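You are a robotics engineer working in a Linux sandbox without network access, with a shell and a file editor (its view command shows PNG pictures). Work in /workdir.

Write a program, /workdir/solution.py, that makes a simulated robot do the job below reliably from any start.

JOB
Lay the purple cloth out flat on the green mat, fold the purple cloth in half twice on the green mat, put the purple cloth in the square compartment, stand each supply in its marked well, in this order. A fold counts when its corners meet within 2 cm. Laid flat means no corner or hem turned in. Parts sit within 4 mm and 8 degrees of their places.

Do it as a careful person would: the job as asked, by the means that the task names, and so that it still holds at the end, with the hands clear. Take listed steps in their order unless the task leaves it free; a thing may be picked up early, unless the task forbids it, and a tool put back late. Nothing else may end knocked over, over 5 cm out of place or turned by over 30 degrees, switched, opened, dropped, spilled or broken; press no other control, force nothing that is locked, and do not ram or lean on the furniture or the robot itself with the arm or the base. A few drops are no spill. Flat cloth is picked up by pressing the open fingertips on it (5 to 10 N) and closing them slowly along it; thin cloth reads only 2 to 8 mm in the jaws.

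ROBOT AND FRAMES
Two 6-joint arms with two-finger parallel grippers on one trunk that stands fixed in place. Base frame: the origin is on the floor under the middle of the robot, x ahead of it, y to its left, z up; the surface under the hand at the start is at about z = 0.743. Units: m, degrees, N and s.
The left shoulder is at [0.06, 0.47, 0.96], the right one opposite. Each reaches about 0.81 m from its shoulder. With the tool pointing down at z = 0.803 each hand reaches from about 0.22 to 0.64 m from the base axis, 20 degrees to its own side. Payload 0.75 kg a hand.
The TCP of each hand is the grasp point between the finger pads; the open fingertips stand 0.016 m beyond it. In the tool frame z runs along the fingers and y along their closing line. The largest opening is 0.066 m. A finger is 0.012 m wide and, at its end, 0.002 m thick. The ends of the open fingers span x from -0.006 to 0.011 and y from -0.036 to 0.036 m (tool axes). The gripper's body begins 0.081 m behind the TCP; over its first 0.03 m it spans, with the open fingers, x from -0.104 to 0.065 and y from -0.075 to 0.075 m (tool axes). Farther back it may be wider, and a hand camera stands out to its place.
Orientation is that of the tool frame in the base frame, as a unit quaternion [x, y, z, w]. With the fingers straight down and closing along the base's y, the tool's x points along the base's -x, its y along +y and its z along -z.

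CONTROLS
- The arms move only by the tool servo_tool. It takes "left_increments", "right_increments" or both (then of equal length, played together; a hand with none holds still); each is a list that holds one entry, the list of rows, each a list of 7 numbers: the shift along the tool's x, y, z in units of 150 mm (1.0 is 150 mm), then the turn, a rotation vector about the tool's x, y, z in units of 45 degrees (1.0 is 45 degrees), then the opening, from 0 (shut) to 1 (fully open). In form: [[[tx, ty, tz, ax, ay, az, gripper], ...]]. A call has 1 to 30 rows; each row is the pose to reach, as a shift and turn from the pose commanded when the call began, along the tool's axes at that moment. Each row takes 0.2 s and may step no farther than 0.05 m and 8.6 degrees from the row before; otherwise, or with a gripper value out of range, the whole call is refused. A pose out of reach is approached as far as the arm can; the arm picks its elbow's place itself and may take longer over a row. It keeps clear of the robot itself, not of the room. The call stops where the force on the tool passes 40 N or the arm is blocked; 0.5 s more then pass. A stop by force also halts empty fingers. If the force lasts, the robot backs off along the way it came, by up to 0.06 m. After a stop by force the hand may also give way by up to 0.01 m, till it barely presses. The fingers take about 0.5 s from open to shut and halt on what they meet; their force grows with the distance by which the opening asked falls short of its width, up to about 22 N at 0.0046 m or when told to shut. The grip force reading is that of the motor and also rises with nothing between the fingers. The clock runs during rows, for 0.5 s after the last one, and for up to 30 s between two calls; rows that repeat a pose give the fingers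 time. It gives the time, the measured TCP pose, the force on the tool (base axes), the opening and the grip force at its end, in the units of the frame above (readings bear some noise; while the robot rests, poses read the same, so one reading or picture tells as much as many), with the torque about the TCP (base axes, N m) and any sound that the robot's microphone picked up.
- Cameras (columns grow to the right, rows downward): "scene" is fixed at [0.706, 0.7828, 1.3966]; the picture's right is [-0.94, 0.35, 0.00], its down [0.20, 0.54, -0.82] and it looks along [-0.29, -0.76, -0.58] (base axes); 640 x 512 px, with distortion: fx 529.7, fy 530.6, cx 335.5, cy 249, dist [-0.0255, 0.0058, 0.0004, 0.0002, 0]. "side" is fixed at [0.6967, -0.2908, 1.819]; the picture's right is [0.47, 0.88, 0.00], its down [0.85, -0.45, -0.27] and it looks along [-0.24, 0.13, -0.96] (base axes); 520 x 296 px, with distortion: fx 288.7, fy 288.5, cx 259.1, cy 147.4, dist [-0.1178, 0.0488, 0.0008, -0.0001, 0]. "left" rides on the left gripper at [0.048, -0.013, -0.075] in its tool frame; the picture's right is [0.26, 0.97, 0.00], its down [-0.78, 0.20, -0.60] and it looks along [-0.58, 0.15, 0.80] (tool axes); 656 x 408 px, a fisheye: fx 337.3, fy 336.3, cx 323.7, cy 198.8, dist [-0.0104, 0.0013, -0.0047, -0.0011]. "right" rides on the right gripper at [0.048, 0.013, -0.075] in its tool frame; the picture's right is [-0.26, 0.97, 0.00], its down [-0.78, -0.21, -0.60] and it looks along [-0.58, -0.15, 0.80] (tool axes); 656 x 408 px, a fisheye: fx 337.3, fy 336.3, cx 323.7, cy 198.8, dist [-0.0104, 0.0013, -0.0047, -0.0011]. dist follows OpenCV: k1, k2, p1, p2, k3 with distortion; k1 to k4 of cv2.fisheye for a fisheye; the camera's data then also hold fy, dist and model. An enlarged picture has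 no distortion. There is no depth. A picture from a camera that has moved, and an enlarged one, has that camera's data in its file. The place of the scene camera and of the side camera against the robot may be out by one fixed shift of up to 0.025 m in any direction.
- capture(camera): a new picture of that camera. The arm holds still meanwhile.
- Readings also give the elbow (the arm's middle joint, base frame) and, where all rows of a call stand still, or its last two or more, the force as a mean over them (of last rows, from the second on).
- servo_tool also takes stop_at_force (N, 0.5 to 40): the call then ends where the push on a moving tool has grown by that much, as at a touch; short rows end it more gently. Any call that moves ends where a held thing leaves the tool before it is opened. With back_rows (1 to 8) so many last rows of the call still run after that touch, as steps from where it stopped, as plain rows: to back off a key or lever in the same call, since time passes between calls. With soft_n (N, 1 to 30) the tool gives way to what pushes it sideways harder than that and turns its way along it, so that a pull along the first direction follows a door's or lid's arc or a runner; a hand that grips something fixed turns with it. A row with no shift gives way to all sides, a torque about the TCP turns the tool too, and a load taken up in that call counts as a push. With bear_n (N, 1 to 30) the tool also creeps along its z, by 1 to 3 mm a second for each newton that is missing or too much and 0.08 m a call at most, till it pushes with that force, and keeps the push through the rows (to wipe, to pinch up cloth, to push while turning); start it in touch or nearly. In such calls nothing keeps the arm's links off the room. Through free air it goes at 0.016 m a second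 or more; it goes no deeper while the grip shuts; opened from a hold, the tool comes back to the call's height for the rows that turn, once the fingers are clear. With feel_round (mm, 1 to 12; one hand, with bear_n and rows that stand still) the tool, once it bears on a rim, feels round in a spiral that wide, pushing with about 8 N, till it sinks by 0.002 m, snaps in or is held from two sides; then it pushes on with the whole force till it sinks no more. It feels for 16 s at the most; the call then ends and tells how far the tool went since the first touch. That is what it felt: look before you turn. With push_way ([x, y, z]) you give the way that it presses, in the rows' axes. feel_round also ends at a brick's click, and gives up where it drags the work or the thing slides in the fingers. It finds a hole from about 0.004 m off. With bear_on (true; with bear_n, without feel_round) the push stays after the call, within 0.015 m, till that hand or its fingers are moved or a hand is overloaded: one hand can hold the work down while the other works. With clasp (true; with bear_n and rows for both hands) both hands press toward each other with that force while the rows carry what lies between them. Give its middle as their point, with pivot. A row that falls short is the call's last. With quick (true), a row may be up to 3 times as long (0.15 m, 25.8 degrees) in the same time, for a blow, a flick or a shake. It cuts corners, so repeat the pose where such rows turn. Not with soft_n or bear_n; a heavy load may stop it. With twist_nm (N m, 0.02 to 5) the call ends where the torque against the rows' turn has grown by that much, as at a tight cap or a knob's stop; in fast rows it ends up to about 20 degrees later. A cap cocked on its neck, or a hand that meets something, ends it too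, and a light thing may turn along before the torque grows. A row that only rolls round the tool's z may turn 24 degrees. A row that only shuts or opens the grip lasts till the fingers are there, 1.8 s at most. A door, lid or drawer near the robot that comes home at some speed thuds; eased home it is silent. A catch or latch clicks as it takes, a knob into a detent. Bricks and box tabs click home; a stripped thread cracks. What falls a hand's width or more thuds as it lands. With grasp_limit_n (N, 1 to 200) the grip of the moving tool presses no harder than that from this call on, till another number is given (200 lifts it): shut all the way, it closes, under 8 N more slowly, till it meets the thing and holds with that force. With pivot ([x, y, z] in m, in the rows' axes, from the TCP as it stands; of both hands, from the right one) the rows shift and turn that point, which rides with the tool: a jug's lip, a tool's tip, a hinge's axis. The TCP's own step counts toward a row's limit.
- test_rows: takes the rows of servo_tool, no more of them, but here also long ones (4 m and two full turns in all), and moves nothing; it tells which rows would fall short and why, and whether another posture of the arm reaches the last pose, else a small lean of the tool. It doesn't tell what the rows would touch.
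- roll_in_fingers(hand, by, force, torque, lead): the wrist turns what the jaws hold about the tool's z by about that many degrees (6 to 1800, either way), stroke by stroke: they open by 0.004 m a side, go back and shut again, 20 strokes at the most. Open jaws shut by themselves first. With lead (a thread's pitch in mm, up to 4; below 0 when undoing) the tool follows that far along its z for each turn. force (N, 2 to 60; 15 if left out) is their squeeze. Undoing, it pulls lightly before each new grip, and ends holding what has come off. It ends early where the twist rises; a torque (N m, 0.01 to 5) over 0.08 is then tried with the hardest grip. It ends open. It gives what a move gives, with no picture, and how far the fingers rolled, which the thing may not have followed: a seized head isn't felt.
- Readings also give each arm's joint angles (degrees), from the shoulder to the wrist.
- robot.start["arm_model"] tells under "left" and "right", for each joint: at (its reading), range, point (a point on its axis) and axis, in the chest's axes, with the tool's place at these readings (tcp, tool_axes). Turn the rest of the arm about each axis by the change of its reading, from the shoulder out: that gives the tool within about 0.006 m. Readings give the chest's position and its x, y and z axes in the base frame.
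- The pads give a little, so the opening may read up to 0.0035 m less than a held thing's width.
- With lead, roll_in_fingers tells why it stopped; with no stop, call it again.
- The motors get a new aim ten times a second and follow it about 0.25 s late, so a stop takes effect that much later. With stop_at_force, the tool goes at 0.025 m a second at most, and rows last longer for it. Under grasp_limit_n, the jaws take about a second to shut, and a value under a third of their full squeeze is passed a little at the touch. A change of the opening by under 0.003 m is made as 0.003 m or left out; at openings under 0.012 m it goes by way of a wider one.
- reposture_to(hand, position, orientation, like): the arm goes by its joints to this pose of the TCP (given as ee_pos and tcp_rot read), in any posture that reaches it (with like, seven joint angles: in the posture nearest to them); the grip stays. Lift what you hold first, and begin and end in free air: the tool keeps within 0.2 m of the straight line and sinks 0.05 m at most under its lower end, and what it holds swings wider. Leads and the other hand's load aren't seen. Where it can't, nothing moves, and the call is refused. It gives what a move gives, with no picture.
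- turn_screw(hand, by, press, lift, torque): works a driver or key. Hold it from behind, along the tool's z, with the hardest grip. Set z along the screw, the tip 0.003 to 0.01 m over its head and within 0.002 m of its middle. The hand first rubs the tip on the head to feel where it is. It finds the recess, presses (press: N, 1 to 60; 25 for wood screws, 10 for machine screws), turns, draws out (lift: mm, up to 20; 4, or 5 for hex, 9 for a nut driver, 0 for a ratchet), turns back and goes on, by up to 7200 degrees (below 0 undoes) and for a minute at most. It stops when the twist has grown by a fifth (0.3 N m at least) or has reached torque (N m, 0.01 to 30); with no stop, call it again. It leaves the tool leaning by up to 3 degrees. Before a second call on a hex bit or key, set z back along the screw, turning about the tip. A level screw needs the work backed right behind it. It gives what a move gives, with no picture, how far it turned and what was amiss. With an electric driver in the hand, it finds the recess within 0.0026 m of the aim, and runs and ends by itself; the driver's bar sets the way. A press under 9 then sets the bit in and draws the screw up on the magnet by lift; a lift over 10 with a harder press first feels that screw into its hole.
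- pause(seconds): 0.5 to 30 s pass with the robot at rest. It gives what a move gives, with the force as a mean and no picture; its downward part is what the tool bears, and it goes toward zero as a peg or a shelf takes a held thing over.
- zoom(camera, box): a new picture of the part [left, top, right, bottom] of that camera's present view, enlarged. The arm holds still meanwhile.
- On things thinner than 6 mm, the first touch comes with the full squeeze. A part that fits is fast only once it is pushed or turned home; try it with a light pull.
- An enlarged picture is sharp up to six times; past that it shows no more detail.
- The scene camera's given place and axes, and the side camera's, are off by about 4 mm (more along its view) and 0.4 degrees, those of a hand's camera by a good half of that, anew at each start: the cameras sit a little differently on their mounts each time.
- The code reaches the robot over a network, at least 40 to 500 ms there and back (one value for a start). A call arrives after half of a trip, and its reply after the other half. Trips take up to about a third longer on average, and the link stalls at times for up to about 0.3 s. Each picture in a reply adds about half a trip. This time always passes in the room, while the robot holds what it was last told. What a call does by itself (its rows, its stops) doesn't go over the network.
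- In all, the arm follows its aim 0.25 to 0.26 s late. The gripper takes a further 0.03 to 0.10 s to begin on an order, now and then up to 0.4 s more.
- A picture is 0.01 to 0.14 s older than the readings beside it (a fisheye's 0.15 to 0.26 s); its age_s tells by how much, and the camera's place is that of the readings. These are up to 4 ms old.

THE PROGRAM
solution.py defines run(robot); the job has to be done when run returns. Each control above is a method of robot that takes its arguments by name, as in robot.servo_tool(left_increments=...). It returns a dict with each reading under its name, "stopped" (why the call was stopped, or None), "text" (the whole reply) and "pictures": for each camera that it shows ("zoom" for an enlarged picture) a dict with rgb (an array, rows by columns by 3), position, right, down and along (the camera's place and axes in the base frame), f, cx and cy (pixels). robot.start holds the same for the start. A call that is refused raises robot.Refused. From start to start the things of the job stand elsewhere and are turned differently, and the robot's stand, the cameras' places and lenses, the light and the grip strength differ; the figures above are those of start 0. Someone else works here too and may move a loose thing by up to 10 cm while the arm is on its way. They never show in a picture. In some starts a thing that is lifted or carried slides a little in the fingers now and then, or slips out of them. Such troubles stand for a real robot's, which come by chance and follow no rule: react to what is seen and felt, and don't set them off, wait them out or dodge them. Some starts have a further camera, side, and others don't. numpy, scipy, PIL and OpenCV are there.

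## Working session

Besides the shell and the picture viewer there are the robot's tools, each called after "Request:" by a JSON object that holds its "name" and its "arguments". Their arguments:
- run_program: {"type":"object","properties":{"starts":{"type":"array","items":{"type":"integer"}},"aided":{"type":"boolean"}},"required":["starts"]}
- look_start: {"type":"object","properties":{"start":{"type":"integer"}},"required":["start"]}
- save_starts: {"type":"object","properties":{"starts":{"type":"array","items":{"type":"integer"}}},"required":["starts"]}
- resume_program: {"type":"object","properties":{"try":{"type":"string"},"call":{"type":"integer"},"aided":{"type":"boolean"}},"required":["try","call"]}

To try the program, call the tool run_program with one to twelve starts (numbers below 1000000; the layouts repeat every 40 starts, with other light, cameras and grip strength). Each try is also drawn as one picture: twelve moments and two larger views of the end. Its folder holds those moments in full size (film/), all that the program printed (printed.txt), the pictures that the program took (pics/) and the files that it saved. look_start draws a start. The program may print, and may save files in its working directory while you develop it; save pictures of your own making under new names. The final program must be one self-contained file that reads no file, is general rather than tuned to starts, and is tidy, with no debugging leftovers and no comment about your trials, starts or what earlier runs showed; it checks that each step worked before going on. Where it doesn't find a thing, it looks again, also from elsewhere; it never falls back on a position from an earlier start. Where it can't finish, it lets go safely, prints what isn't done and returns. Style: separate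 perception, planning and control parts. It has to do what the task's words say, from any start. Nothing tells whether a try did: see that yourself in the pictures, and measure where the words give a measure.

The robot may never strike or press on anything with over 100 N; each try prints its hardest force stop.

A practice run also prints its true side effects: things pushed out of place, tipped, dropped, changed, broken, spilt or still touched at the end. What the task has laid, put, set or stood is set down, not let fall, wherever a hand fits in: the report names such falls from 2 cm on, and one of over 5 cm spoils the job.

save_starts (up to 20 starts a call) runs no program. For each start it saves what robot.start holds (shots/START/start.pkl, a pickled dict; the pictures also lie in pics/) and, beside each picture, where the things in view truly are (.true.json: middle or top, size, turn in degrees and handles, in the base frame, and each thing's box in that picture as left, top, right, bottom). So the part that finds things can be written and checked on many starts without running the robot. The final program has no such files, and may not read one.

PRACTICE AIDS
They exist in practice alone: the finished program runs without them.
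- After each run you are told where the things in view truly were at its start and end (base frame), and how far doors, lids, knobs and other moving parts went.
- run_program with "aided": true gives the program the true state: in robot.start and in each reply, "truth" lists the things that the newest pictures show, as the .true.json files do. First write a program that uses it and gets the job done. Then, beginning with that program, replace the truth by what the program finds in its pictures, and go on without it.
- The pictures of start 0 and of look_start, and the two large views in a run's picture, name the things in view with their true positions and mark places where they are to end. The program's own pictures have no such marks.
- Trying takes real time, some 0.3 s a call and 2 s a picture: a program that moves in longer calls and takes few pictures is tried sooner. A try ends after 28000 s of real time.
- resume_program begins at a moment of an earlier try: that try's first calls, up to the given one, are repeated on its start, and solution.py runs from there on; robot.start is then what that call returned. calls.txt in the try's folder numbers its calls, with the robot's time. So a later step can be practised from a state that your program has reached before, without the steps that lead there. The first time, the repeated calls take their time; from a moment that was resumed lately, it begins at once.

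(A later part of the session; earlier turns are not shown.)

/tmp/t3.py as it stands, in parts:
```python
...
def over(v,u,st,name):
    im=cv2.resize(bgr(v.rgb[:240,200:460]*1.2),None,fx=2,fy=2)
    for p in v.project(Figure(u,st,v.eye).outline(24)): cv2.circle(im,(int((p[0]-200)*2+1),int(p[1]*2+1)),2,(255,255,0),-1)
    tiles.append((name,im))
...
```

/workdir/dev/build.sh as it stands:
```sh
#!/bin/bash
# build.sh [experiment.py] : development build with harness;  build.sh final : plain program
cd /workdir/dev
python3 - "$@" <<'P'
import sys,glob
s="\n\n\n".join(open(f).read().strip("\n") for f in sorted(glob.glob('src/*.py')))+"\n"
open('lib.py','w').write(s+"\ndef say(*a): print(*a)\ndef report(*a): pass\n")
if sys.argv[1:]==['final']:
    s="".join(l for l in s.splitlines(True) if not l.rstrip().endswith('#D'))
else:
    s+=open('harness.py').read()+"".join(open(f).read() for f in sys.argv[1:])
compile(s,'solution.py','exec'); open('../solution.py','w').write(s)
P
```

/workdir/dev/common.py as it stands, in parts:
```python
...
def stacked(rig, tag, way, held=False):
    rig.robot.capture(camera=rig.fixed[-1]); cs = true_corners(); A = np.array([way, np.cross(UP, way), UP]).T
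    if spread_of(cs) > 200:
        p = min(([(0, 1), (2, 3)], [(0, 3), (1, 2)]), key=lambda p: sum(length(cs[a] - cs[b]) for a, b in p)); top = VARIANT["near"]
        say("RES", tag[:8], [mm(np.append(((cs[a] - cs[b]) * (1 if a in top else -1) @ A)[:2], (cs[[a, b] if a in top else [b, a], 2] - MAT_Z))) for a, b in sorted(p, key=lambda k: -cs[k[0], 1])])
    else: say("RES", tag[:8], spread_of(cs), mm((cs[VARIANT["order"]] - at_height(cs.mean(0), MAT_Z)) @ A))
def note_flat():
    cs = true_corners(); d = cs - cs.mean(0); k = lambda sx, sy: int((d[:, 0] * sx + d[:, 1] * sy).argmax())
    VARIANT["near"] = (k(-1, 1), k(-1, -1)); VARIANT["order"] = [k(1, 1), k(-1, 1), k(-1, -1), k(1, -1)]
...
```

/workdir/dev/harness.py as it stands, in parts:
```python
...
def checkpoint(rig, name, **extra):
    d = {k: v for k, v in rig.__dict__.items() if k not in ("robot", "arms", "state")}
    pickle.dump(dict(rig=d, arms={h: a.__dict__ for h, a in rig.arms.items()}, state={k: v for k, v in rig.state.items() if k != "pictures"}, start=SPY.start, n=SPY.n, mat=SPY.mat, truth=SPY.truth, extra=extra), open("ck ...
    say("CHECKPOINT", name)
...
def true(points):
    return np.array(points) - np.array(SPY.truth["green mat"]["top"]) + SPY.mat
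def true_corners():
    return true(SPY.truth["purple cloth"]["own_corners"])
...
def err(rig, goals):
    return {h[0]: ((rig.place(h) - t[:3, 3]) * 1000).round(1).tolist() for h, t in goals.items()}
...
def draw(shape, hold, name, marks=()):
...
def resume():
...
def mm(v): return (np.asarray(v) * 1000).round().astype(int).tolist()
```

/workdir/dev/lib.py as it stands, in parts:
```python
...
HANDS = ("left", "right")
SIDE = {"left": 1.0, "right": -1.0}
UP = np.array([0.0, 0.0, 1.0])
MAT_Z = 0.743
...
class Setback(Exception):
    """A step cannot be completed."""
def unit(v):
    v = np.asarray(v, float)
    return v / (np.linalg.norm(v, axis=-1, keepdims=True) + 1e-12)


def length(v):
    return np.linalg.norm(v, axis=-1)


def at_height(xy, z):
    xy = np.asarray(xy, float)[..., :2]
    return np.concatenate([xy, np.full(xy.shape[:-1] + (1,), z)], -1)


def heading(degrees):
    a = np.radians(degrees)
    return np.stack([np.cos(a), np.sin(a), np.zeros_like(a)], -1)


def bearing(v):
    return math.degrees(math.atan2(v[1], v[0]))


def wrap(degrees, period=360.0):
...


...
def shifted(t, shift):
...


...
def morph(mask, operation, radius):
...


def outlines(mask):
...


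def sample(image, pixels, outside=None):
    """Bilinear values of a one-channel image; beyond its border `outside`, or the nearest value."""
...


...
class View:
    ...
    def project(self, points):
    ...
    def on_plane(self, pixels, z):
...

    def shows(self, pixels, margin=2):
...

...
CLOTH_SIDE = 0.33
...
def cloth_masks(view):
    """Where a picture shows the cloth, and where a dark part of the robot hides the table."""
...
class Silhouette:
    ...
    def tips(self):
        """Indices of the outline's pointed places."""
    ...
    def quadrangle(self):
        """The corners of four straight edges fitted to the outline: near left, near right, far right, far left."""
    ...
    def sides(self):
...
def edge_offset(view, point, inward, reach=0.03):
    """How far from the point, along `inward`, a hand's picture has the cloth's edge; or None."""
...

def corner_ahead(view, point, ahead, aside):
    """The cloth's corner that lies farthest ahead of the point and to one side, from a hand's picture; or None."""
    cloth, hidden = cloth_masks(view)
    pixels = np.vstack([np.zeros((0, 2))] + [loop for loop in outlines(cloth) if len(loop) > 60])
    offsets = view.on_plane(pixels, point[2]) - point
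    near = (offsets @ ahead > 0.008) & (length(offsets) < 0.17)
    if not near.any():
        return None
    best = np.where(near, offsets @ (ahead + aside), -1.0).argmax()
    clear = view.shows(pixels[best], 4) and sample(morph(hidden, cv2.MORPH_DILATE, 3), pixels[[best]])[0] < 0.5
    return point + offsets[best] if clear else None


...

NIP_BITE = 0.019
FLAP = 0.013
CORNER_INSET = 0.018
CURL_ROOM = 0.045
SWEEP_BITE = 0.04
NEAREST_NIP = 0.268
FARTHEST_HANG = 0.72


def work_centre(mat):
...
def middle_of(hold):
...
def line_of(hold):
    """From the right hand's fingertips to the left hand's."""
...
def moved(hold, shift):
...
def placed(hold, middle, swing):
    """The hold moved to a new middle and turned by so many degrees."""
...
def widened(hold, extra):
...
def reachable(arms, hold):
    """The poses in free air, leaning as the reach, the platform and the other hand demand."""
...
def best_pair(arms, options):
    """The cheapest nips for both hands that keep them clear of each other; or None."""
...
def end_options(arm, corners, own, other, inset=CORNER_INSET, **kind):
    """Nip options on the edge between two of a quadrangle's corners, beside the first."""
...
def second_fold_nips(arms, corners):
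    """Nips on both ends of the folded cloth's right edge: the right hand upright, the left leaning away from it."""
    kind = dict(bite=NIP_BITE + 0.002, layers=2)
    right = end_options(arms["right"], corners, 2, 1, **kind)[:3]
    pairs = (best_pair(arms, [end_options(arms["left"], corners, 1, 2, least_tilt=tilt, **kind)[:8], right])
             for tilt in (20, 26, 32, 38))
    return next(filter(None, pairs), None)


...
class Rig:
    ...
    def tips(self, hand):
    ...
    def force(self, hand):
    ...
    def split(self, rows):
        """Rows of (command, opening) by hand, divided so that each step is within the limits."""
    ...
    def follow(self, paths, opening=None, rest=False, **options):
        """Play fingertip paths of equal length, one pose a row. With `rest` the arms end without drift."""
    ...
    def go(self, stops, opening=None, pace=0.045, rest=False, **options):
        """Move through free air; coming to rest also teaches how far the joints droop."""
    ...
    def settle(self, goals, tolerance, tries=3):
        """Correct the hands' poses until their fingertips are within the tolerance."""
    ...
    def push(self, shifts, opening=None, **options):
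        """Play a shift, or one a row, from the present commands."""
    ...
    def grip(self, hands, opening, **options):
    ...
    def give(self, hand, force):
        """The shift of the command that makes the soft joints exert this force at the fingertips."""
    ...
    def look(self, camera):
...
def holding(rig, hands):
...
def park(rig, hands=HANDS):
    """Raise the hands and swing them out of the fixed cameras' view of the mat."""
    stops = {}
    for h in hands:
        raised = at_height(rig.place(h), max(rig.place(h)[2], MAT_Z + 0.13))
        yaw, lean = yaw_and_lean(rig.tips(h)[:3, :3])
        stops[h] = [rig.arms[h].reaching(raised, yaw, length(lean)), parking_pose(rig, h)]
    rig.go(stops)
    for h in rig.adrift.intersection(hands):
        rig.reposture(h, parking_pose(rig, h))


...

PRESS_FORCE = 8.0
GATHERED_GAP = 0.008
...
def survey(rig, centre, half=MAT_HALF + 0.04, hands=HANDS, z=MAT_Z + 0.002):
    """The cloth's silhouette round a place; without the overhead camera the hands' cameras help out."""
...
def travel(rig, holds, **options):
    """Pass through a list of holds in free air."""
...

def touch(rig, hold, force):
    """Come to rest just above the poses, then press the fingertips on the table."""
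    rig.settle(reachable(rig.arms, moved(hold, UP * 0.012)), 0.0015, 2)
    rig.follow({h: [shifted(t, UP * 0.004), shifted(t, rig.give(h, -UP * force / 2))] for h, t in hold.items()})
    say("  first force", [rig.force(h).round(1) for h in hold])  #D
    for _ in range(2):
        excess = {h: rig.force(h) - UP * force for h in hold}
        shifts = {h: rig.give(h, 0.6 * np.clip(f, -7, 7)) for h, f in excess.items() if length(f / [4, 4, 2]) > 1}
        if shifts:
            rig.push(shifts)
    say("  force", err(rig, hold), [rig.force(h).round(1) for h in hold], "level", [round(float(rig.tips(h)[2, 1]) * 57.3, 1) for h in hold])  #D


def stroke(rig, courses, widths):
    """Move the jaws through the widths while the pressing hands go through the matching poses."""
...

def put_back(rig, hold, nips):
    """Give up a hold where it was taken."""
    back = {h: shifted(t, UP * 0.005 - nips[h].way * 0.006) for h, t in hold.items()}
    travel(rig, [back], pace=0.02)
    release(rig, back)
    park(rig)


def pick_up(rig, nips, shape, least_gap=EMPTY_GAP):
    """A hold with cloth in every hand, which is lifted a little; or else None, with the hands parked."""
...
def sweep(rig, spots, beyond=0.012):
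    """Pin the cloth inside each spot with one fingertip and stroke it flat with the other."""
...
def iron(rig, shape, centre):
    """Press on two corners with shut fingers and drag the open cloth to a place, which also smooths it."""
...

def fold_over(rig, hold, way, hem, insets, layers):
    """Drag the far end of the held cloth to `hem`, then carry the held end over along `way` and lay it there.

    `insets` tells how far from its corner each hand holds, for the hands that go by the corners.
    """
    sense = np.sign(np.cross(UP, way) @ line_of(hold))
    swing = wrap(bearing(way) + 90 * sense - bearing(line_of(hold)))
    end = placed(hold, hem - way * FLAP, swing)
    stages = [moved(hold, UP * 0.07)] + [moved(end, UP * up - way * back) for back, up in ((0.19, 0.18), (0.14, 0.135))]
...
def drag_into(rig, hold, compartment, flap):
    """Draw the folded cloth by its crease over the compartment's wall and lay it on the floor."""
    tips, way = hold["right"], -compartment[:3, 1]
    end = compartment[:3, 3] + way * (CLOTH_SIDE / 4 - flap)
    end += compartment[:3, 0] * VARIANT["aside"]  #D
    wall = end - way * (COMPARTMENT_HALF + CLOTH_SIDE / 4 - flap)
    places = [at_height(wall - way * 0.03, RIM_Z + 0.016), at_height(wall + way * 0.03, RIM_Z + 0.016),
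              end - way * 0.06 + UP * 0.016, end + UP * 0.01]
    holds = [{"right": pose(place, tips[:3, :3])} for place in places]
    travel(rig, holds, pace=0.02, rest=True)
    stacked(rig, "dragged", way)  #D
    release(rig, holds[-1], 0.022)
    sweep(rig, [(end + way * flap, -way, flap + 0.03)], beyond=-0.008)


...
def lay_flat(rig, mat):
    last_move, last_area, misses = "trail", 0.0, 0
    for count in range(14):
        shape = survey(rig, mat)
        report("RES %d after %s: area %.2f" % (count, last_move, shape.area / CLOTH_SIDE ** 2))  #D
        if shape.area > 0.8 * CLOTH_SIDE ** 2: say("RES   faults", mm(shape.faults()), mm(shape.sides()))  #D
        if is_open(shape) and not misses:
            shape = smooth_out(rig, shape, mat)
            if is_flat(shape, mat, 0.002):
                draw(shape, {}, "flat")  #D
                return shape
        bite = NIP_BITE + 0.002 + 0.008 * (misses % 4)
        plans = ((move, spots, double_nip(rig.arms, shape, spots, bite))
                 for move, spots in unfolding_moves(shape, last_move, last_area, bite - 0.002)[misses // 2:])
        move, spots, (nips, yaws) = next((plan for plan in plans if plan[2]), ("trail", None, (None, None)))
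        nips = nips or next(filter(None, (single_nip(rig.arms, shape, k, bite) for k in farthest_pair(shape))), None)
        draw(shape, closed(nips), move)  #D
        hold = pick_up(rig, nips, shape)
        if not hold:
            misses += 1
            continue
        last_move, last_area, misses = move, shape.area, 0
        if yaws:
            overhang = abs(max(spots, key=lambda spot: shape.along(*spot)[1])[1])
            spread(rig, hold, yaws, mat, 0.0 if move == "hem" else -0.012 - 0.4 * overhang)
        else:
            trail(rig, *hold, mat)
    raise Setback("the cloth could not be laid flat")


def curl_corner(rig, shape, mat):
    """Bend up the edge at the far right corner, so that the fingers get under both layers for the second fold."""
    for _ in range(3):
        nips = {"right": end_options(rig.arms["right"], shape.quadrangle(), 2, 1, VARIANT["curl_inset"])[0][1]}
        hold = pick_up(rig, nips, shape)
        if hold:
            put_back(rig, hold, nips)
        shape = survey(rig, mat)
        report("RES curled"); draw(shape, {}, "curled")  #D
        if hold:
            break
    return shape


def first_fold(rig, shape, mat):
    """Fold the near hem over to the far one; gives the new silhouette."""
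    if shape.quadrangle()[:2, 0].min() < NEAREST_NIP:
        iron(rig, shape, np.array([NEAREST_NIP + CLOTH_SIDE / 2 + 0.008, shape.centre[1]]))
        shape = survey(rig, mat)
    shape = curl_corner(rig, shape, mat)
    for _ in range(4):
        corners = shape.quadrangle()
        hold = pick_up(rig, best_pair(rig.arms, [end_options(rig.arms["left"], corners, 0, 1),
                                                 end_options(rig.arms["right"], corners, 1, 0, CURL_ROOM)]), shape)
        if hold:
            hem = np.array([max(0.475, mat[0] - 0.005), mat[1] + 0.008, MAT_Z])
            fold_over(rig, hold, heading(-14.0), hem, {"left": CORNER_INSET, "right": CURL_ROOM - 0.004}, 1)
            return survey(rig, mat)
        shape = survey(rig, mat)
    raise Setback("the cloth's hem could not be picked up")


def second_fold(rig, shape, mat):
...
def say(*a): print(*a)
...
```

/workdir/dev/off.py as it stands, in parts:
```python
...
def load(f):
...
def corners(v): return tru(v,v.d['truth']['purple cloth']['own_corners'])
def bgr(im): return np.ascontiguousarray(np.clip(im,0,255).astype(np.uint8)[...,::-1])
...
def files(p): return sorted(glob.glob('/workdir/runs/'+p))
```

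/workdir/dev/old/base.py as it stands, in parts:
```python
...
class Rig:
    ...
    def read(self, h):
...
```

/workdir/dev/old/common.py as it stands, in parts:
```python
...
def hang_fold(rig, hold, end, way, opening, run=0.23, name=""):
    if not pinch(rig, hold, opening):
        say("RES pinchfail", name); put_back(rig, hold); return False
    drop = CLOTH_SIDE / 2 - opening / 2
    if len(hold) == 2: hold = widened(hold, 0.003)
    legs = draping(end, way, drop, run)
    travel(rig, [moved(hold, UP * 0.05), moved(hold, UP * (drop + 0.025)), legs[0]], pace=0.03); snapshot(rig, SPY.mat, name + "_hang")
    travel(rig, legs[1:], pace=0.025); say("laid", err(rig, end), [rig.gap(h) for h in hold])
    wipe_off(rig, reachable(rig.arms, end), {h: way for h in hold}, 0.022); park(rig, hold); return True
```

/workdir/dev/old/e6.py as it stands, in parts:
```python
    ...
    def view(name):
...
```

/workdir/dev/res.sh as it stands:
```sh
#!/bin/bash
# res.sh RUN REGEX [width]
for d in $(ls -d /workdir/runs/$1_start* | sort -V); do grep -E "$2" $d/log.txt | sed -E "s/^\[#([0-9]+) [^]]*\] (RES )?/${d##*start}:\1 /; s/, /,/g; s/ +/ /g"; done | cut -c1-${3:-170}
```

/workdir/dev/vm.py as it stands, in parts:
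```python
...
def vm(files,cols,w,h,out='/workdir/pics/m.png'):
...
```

View /workdir/pics/m.png

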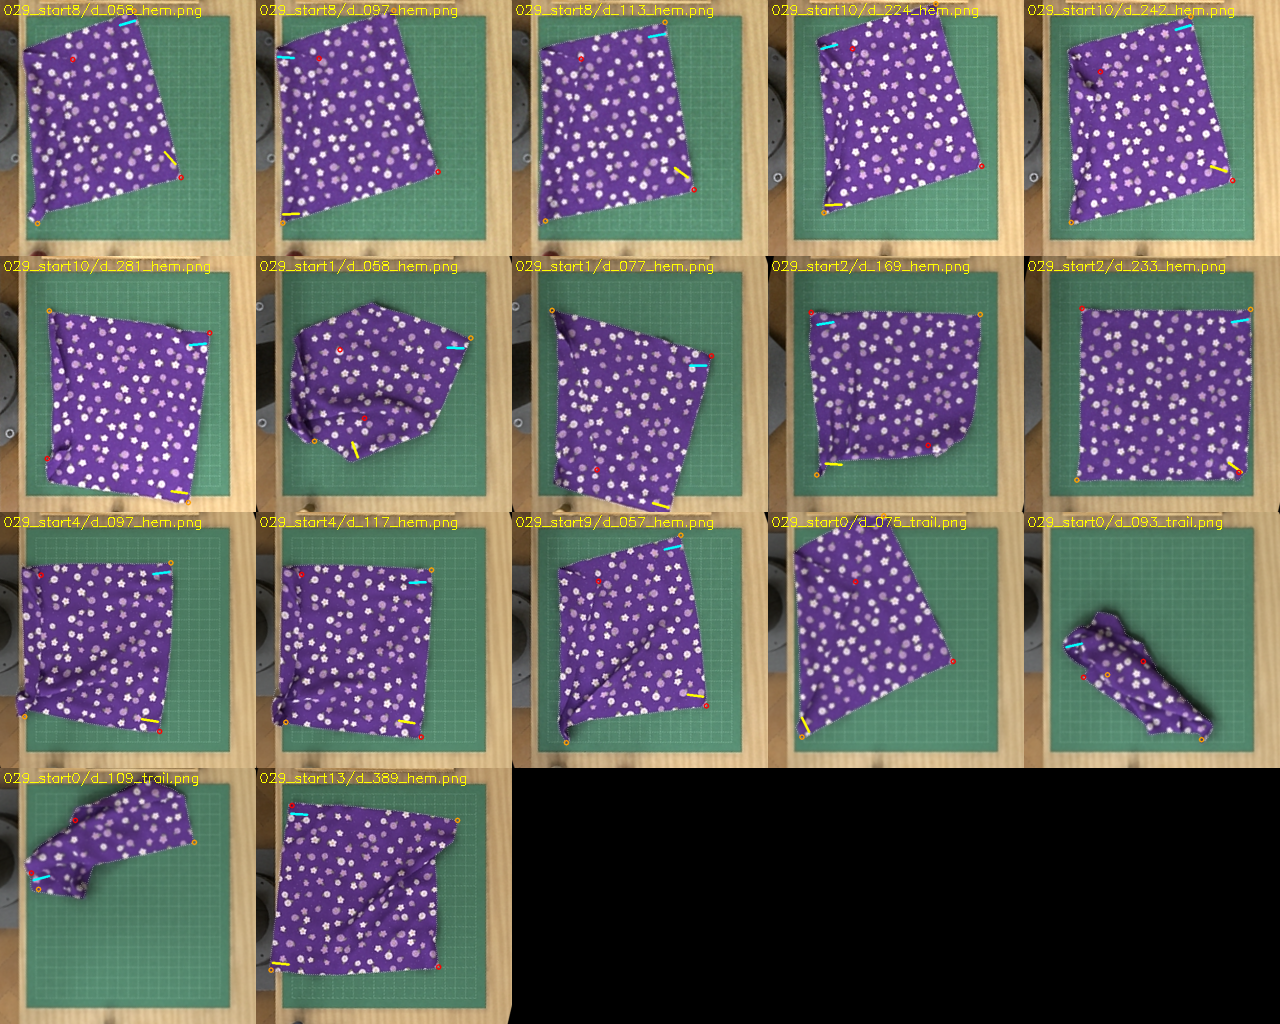

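```bash
cd /workdir/dev; python3 - <<'P'
from off import *
tiles=[]
for f in files('029_start*/d_*_nip2.png'):
    n=f.split('d_')[-1][:3]; v=load(f.split('/d_')[0]+'/v/%s_right.pkl'%n); t=v.d['tips']['right']; cs=corners(v)
    both=np.sort(cs[:,2])[2]-t[2,3]>-0.006; way=t[:3,1]*np.sign(t[1,1]); out=np.cross(way,UP)
    cloth,hidden=cloth_masks(v)
    P=at_height(t[:3,3],MAT_Z+0.002)+np.arange(-0.05,0.05,0.001)[:,None,None]*way+np.arange(-0.012,0.008,0.002)[None,:,None]*out
    px=v.project(P); c=(sample(cloth,px,0.0)>0.5).mean(1); first=(c>0.5).argmax()-50
    im=bgr(v.rgb*1.3)
    for q in px[::10,::9].reshape(-1,2): cv2.circle(im,(int(q[0]),int(q[1])),2,(0,0,255),-1)
    tiles.append(('%s %s %d'%(v.name[4:-6],'BOTH' if both else 'one',first),im[:200,190:470]))
print([t[0] for t in tiles]); tiles.sort(key=lambda t:'one' in t[0]); vm(tiles[:5]+tiles[-10:],5,256,183)
P
```

```text
['0 281 BOTH -22', '1 269 one -12', '1 287 BOTH -19', '15 363 BOTH -11', '15 383 BOTH -14', '2 357 one -28', '2 377 BOTH -10', '4 244 one -14', '4 263 one -21', '4 281 one -14', '4 405 one -24', '4 424 one -27', '4 443 BOTH -12', '5 219 one -15', '5 238 one -27', '5 257 one -19', '5 424 BOTH -12', '6 255 one -20', '6 276 one -16', '6 295 one -27', '6 313 one -20', '6 332 one -27', '6 443 one -23', '6 465 one -24', '6 487 one -30', '6 507 one -21', '6 525 one -16', '8 212 one -23', '8 231 one -34', '8 251 BOTH -7', '9 349 BOTH -27']
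```

View /workdir/pics/m.png

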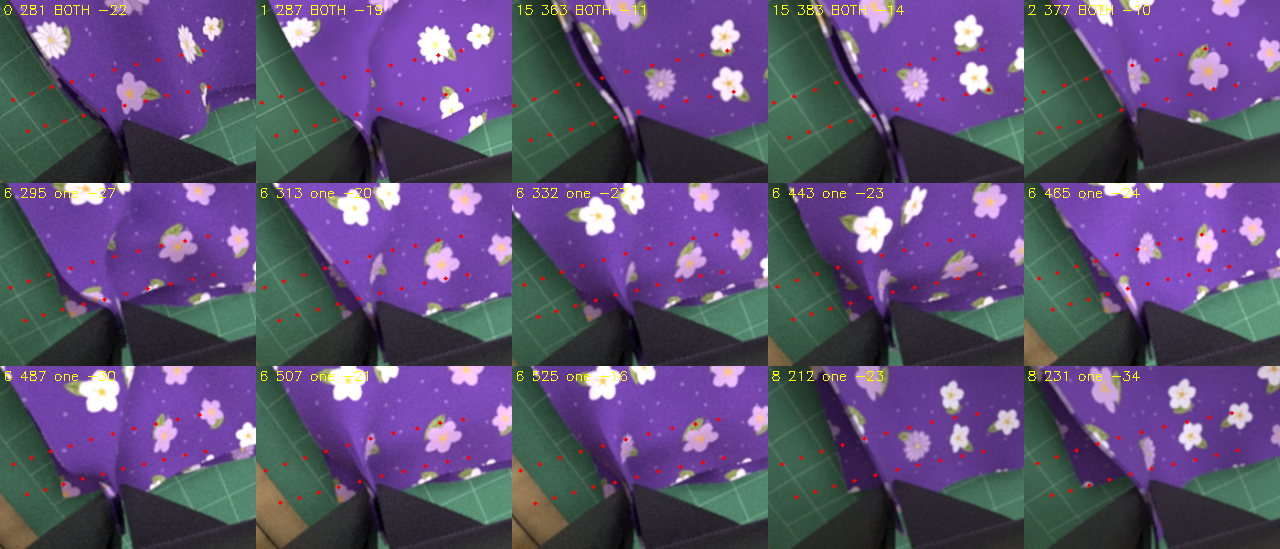

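```bash
cd /workdir/dev; cat > ed.py <<'P'
import re,glob
def _find(text):
    hits=[f for f in sorted(glob.glob('/workdir/dev/src/*.py')) if text in open(f).read()]
    assert len(hits)==1,(text,hits); return hits[0]
def sub(old,new):
    f=_find(old); s=open(f).read(); assert s.count(old)==1,(old,s.count(old)); open(f,'w').write(s.replace(old,new))
def fn(name,new):
    "replace a top-level function or class (new='' deletes it)"
    head=('\ndef %s('%name) if name[0].islower() else '\nclass %s'%name
    f=_find(head); s=open(f).read(); a=s.index(head)+1; m=re.search(r'\n\n\n(?=\S)',s[a:]); b=a+m.end() if m else len(s)
    open(f,'w').write((s[:a]+(new.strip('\n')+'\n\n\n' if new else '')+s[b:]).rstrip('\n')+'\n')
P
python3 - <<'P'
from ed import *
sub("NIP_BITE = 0.019\nFLAP = 0.013\nCORNER_INSET = 0.018\nCURL_ROOM = 0.045\n","NIP_BITE = 0.022\nFLAP = 0.016\nCORNER_INSET = 0.014\n")
sub("bite = NIP_BITE + 0.002 + 0.008 * (misses % 4)","bite = NIP_BITE + 0.008 * (misses // 2 % 3)")
sub("last_area, bite - 0.002)","last_area, bite - 0.004)")
sub("dict(bite=NIP_BITE + 0.002, layers=2)","dict(layers=2)")
sub("for tilt in (20, 26, 32, 38))","for tilt in (0, 20, 26, 32, 38))")
sub("PRESS_FORCE = 8.0","PRESS_FORCE = 10.0")
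fn("touch",'''
def touch(rig, hold, force):
    """Come to rest just above the poses, then press the fingertips on the table."""
    rig.settle(reachable(rig.arms, moved(hold, UP * 0.012)), 0.002, 2)
    rig.follow({h: [shifted(t, UP * 0.004), shifted(t, rig.give(h, -UP * force * 0.7))] for h, t in hold.items()})
    say("  first force", [rig.force(h).round(1) for h in hold])  #D
    for _ in range(4):
        excess = {h: rig.force(h)[2] - force for h in hold}
        shifts = {h: rig.give(h, UP * np.clip(0.8 * f, -7, 5)) for h, f in excess.items() if not -1.5 < f < 7}
        if not shifts:
            break
        rig.push(shifts)
    say("  force", err(rig, hold), [rig.force(h).round(1) for h in hold], "level", [round(float(rig.tips(h)[2, 1]) * 57.3, 1) for h in hold])  #D
''')
fn("release",'''
def release(rig, hold, outward):
    """Open the jaws with the inner fingers nearly still, then rise outward, which tips the flaps over."""
    rig.grip(hold, 0.009)
    course = ((0.005, 0.0), (0.010, 0.0), (0.015, 0.001), (0.021, 0.005), (0.028, 0.014), (0.034, 0.045))
    holds = [reachable(rig.arms, {h: shifted(t, outward[h] * out - t[:3, 2] * up) for h, t in hold.items()})
             for out, up in course]
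    rig.follow({h: [step[h] for step in holds] for h in hold}, [0.018, 0.027, 0.034])
''')
fn("put_back",'''
def put_back(rig, hold, nips):
    """Give up a hold where it was taken."""
    back = {h: shifted(t, UP * 0.007 - nips[h].way * 0.004) for h, t in hold.items()}
    travel(rig, [back], pace=0.02)
    release(rig, back, {h: -nips[h].way for h in hold})
''')
sub("""    put_back(rig, hold, nips)
    return None""","""    put_back(rig, hold, nips)
    park(rig)
    return None""")
fn("fold_over",'''
def aim_landing(rig, end, way, z, reach, cornered):
    """The end poses of a fold and its way, corrected by the edge and the corners that the hands see ahead."""
    views, line = {h: rig.look(h) for h in HANDS}, unit(line_of(end))
    ahead = {h: edge_offset(views[h], at_height(end[h][:3, 3] + way * FLAP - SIDE[h] * line * reach / 2, z), -way, reach)
             for h in HANDS}
    seen = [a for a in ahead.values() if a is not None] or [0.0]
    goal = {h: shifted(t, -way * (seen[0] if ahead[h] is None else ahead[h])) for h, t in widened(end, -reach).items()}
    corners = {h: corner_near(views[h], at_height(end[h][:3, 3] + way * FLAP, z), way + SIDE[h] * line, reach + 0.02)
               for h in cornered}
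    aside = [(c - end[h][:3, 3]) @ line - SIDE[h] * CORNER_INSET for h, c in corners.items() if c is not None]
    say("RES look", {h[0]: a and mm(a) for h, a in ahead.items()}, mm(aside), "corner err", [c is not None and mm(min(c - true_corners(), key=lambda v: length(v * [1, 1, 3]))) for c in corners.values()])  #D
    swing = wrap(bearing(line_of(goal)) - bearing(line))
    return placed(end, middle_of(goal) + line * np.mean(aside or 0.0), swing), heading(bearing(way) + swing)


def fold_over(rig, hold, way, hem, cornered, layers):
    """Drag the far end of the held cloth to `hem`, then carry the held end over along `way` and lay it there.

    `cornered` names the hands that hold the cloth beside its corners.
    """
    sense = np.sign(np.cross(UP, way) @ line_of(hold))
    end = placed(hold, hem - way * FLAP, wrap(bearing(way) + 90 * sense - bearing(line_of(hold))))
    stages = [moved(hold, UP * 0.07), moved(end, UP * 0.18 - way * 0.2)]
    for back, up, reach in ((0.135, 0.135, 0.06), (0.065, 0.085, 0.04), (0.028, 0.04, 0.024)):
        travel(rig, stages + [moved(end, UP * up - way * back)], pace=0.025, rest=True)
        if not holding(rig, hold):
            raise Setback("the cloth slipped from the fingers")
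        stages, (end, way) = [], aim_landing(rig, end, way, MAT_Z + 0.002 * layers, reach, cornered)
    end = moved(end, UP * (0.005 + 0.003 * layers))
    travel(rig, [moved(end, UP * 0.012 - way * 0.006), end], pace=0.02, rest=True)
    stacked(rig, "laid %s" % err(rig, end), way, True)  #D
    release(rig, end, dict.fromkeys(HANDS, way))
    stacked(rig, "released", way)  #D
    park(rig, [h for h in HANDS if h not in cornered])
    sweep(rig, [(at_height(end[h][:3, 3] + way * FLAP, MAT_Z + 0.001 * layers), -way, SWEEP_BITE) for h in cornered])
    stacked(rig, "swept", way)  #D
''')
fn("corner_ahead",'''
def corner_near(view, point, outward, reach):
    """The cloth's corner within reach of the point that juts out most along `outward`, from a hand's picture; or None."""
    cloth, hidden = cloth_masks(view)
    pixels = np.vstack([np.zeros((0, 2))] + [loop for loop in outlines(cloth) if len(loop) > 60])
    offsets = view.on_plane(pixels, point[2]) - point
    near = length(offsets) < reach
    if not near.any():
        return None
    best = np.where(near, offsets @ outward, -1.0).argmax()
    clear = view.shows(pixels[best], 4) and sample(morph(hidden, cv2.MORPH_DILATE, 3), pixels[[best]])[0] < 0.5
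    return point + offsets[best] if clear and length(offsets[best]) < reach - 0.003 else None
''')
sub("    rig.go(stops)\n    for h in rig.adrift","    if stops:\n        rig.go(stops)\n    for h in rig.adrift")
sub("    release(rig, holds[-1], 0.022)","    release(rig, holds[-1], {\"right\": way})")
fn("curl_corner","")
fn("first_fold",'''
def first_fold(rig, shape, mat):
    """Fold the near hem over to the far one; gives the new silhouette."""
    way = heading(FIRST_FOLD_BEARING)
    hem = np.array([max(0.425, mat[0] - 0.05), mat[1] + 0.016, MAT_Z]) + way * CLOTH_SIDE / 4
    for _ in range(5):
        corners = shape.quadrangle()
        if corners[:2, 0].min() < NEAREST_NIP:
            iron(rig, shape, np.array([NEAREST_NIP + CLOTH_SIDE / 2 + 0.012, shape.centre[1]]))
        else:
            hold = pick_up(rig, best_pair(rig.arms, [end_options(rig.arms["left"], corners, 0, 1),
                                                     end_options(rig.arms["right"], corners, 1, 0)]), shape)
            if hold:
                fold_over(rig, hold, way, hem, HANDS, 1)
                return survey(rig, mat)
        shape = survey(rig, mat)
    raise Setback("the cloth's hem could not be picked up")
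''')
sub("FARTHEST_HANG = 0.72\n","FARTHEST_HANG = 0.72\nFIRST_FOLD_BEARING = -25.0\n")
P
cat > e22.py <<'P'
DEADLINE = 600
def experiment(robot):
    rig, mat = resume(); shape = survey(rig, mat); note_flat()
    shape = first_fold(rig, shape, mat); draw(shape, {}, "F1"); say("RES fold1", mm(shape.sides()), mm(shape.quadrangle())); checkpoint(rig, "F1")
P
./build.sh common.py e22.py; python3 - <<'P'
import json,glob,numpy as np
R=[]
for f in glob.glob('/workdir/shots/*/pics/*scene.true.json')+glob.glob('/workdir/shots/*/*scene.true.json'):
    T=json.load(open(f)); T=T if isinstance(T,list) else T.get('things',T)
    m=[t for t in T if t['name']=='green mat'][0]['top']
    R+=[(round(t['centre'][1]-m[1]-0.22,3),round(t['centre'][0]-m[0],3),t['name']) for t in T if t['name'] in ("small glue pot","blue pin tube","red ribbon roll","gold thread bobbin","small foam ball")]
print(sorted(R)[:8])
P
```

```text
[(0.025, -0.145, 'gold thread bobbin'), (0.025, -0.145, 'gold thread bobbin'), (0.033, -0.106, 'small glue pot'), (0.035, -0.169, 'blue pin tube'), (0.039, -0.023, 'gold thread bobbin'), (0.039, -0.023, 'gold thread bobbin'), (0.04, -0.176, 'red ribbon roll'), (0.04, -0.175, 'red ribbon roll')]
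```

Request:
{"name": "resume_program", "arguments": {"try": "029_start10", "call": 70, "aided": true}}

```text
start 10: the program ran to its end; ended at 182 s after 44 calls; force stops 0; side effects: none; picture: runs/030_start10/film.png
truly, at the start (base frame, m): purple cloth middle [0.503, 0.325, 0.763], its own corners [[0.413, 0.382, 0.741], [0.476, 0.288, 0.741], [0.489, 0.209, 0.741], [0.575, 0.387, 0.741]], 20% lying open; green mat top [0.425, -0.04, 0.743], turned -90.0 degrees; square compartment top [0.452, -0.395, 0.745], turned -90.0 degrees; small foam ball middle [0.294, 0.489, 0.762], turned -121.0 degrees; small glue pot middle [0.397, 0.433, 0.761], turned 137.0 degrees; blue pin tube middle [0.301, 0.234, 0.764], turned -55.0 degrees; red ribbon roll middle [0.364, 0.298, 0.755], turned 152.0 degrees; gold thread bobbin middle [0.402, 0.219, 0.76], turned 17.0 degrees; wooden kit case middle [0.41, -0.395, 0.752], turned -90.0 degrees
truly, at the end (base frame, m): purple cloth middle [0.423, -0.016, 0.746], its own corners [[0.435, -0.2, 0.744], [0.436, -0.197, 0.748], [0.563, 0.102, 0.749], [0.553, 0.114, 0.744]], 50% lying open; green mat top [0.425, -0.04, 0.743], turned -90.0 degrees; square compartment top [0.452, -0.395, 0.745], turned -90.0 degrees; small foam ball middle [0.294, 0.489, 0.762], turned -121.0 degrees; small glue pot middle [0.397, 0.433, 0.761], turned 137.0 degrees; blue pin tube middle [0.301, 0.234, 0.764], turned -55.0 degrees; red ribbon roll middle [0.364, 0.298, 0.755], turned 152.0 degrees; gold thread bobbin middle [0.402, 0.219, 0.76], turned 17.0 degrees; wooden kit case middle [0.41, -0.395, 0.752], turned -90.0 degrees
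```

Request:
{"name": "resume_program", "arguments": {"try": "029_start13", "call": 80, "aided": true}}

```text
start 13: the program ran to its end; ended at 185 s after 38 calls; force stops 0; side effects: none; picture: runs/031_start13/film.png
truly, at the start (base frame, m): purple cloth middle [0.631, 0.321, 0.764], its own corners [[0.537, 0.343, 0.741], [0.603, 0.273, 0.741], [0.602, 0.213, 0.741], [0.624, 0.372, 0.797]], 21% lying open; green mat top [0.525, -0.04, 0.743], turned -90.0 degrees; square compartment top [0.552, -0.395, 0.745], turned -90.0 degrees; small foam ball middle [0.424, 0.265, 0.762], turned -153.0 degrees; small glue pot middle [0.358, 0.413, 0.761], turned -144.0 degrees; blue pin tube middle [0.356, 0.215, 0.764], turned -71.0 degrees; red ribbon roll middle [0.538, 0.43, 0.755], turned 133.0 degrees; gold thread bobbin middle [0.459, 0.326, 0.76], turned -76.0 degrees; wooden kit case middle [0.51, -0.395, 0.752], turned -90.0 degrees
truly, at the end (base frame, m): purple cloth middle [0.471, -0.031, 0.746], its own corners [[0.465, -0.215, 0.744], [0.478, -0.212, 0.744], [0.623, 0.069, 0.75], [0.609, 0.087, 0.744]], 50% lying open; green mat top [0.525, -0.04, 0.743], turned -90.0 degrees; square compartment top [0.552, -0.395, 0.745], turned -90.0 degrees; small foam ball middle [0.424, 0.265, 0.762], turned -153.0 degrees; small glue pot middle [0.358, 0.413, 0.761], turned -144.0 degrees; blue pin tube middle [0.356, 0.215, 0.764], turned -71.0 degrees; red ribbon roll middle [0.538, 0.43, 0.755], turned 133.0 degrees; gold thread bobbin middle [0.459, 0.326, 0.76], turned -76.0 degrees; wooden kit case middle [0.51, -0.395, 0.752], turned -90.0 degrees
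```

```bash
cd /workdir/dev; ls -d ../runs/03*; for r in 030 031; do ./res.sh $r "RES|Error|END|CHECK" 130 | sed "s/'//g; s/corner err/ce/"; done; stat -c %y ../runs/03*/log.txt
```

```text
../runs/030_start10
../runs/031_start13
10:0 RESUME /workdir/runs/029_start10/log.pkl
10:2 CHECKPOINT resumed
10:21 nipped [(l,1.9,22,0),(r,1.5,22,0)]
10:24 look {l: 8,r: -15} [17,21] ce [[-2,1,1],[-2,2,1]]
10:27 look {l: 4,r: 3} [-2,1] ce [[-1,1,1],[-1,2,1]]
10:30 look {l: 1,r: 0} [-1,1] ce [[0,1,1],[0,1,1]]
10:32 laid {l [[-11,5,9,1],[-13,11,19,1]]
10:35 released [[1,-2,12,1],[-3,5,10,1]]
10:42 swept [[13,-8,6,1],[0,3,5,1]]
10:44 fold1 [341,167,339,162] [[422,191],[287,-122],[443,-183],[572,130]]
10:44 CHECKPOINT F1
10:44 END
13:0 RESUME /workdir/runs/029_start13/log.pkl
13:2 CHECKPOINT resumed
13:14 nipped [(l,1.7,22,0),(r,2.3,22,0)]
13:17 look {l: 7,r: 5} [-6,-6] ce [[-2,2,1],[-2,2,1]]
13:20 look {l: 1,r: 1} [0,0] ce [[-1,1,1],[-1,2,1]]
13:23 look {l: 0,r: 1} [-1,-1] ce [[0,0,1],[-2,1,1]]
13:25 laid {l [[-20,-4,14,1],[-16,20,27,1]]
13:28 released [[13,-11,24,1],[8,12,1,1]]
13:36 swept [[20,-10,7,1],[11,8,1,1]]
13:38 fold1 [339,168,333,164] [[479,140],[328,-164],[481,-235],[625,65]]
13:38 CHECKPOINT F1
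13:38 END
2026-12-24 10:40:35.651837719 +0000
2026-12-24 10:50:27.023865990 +0000
```

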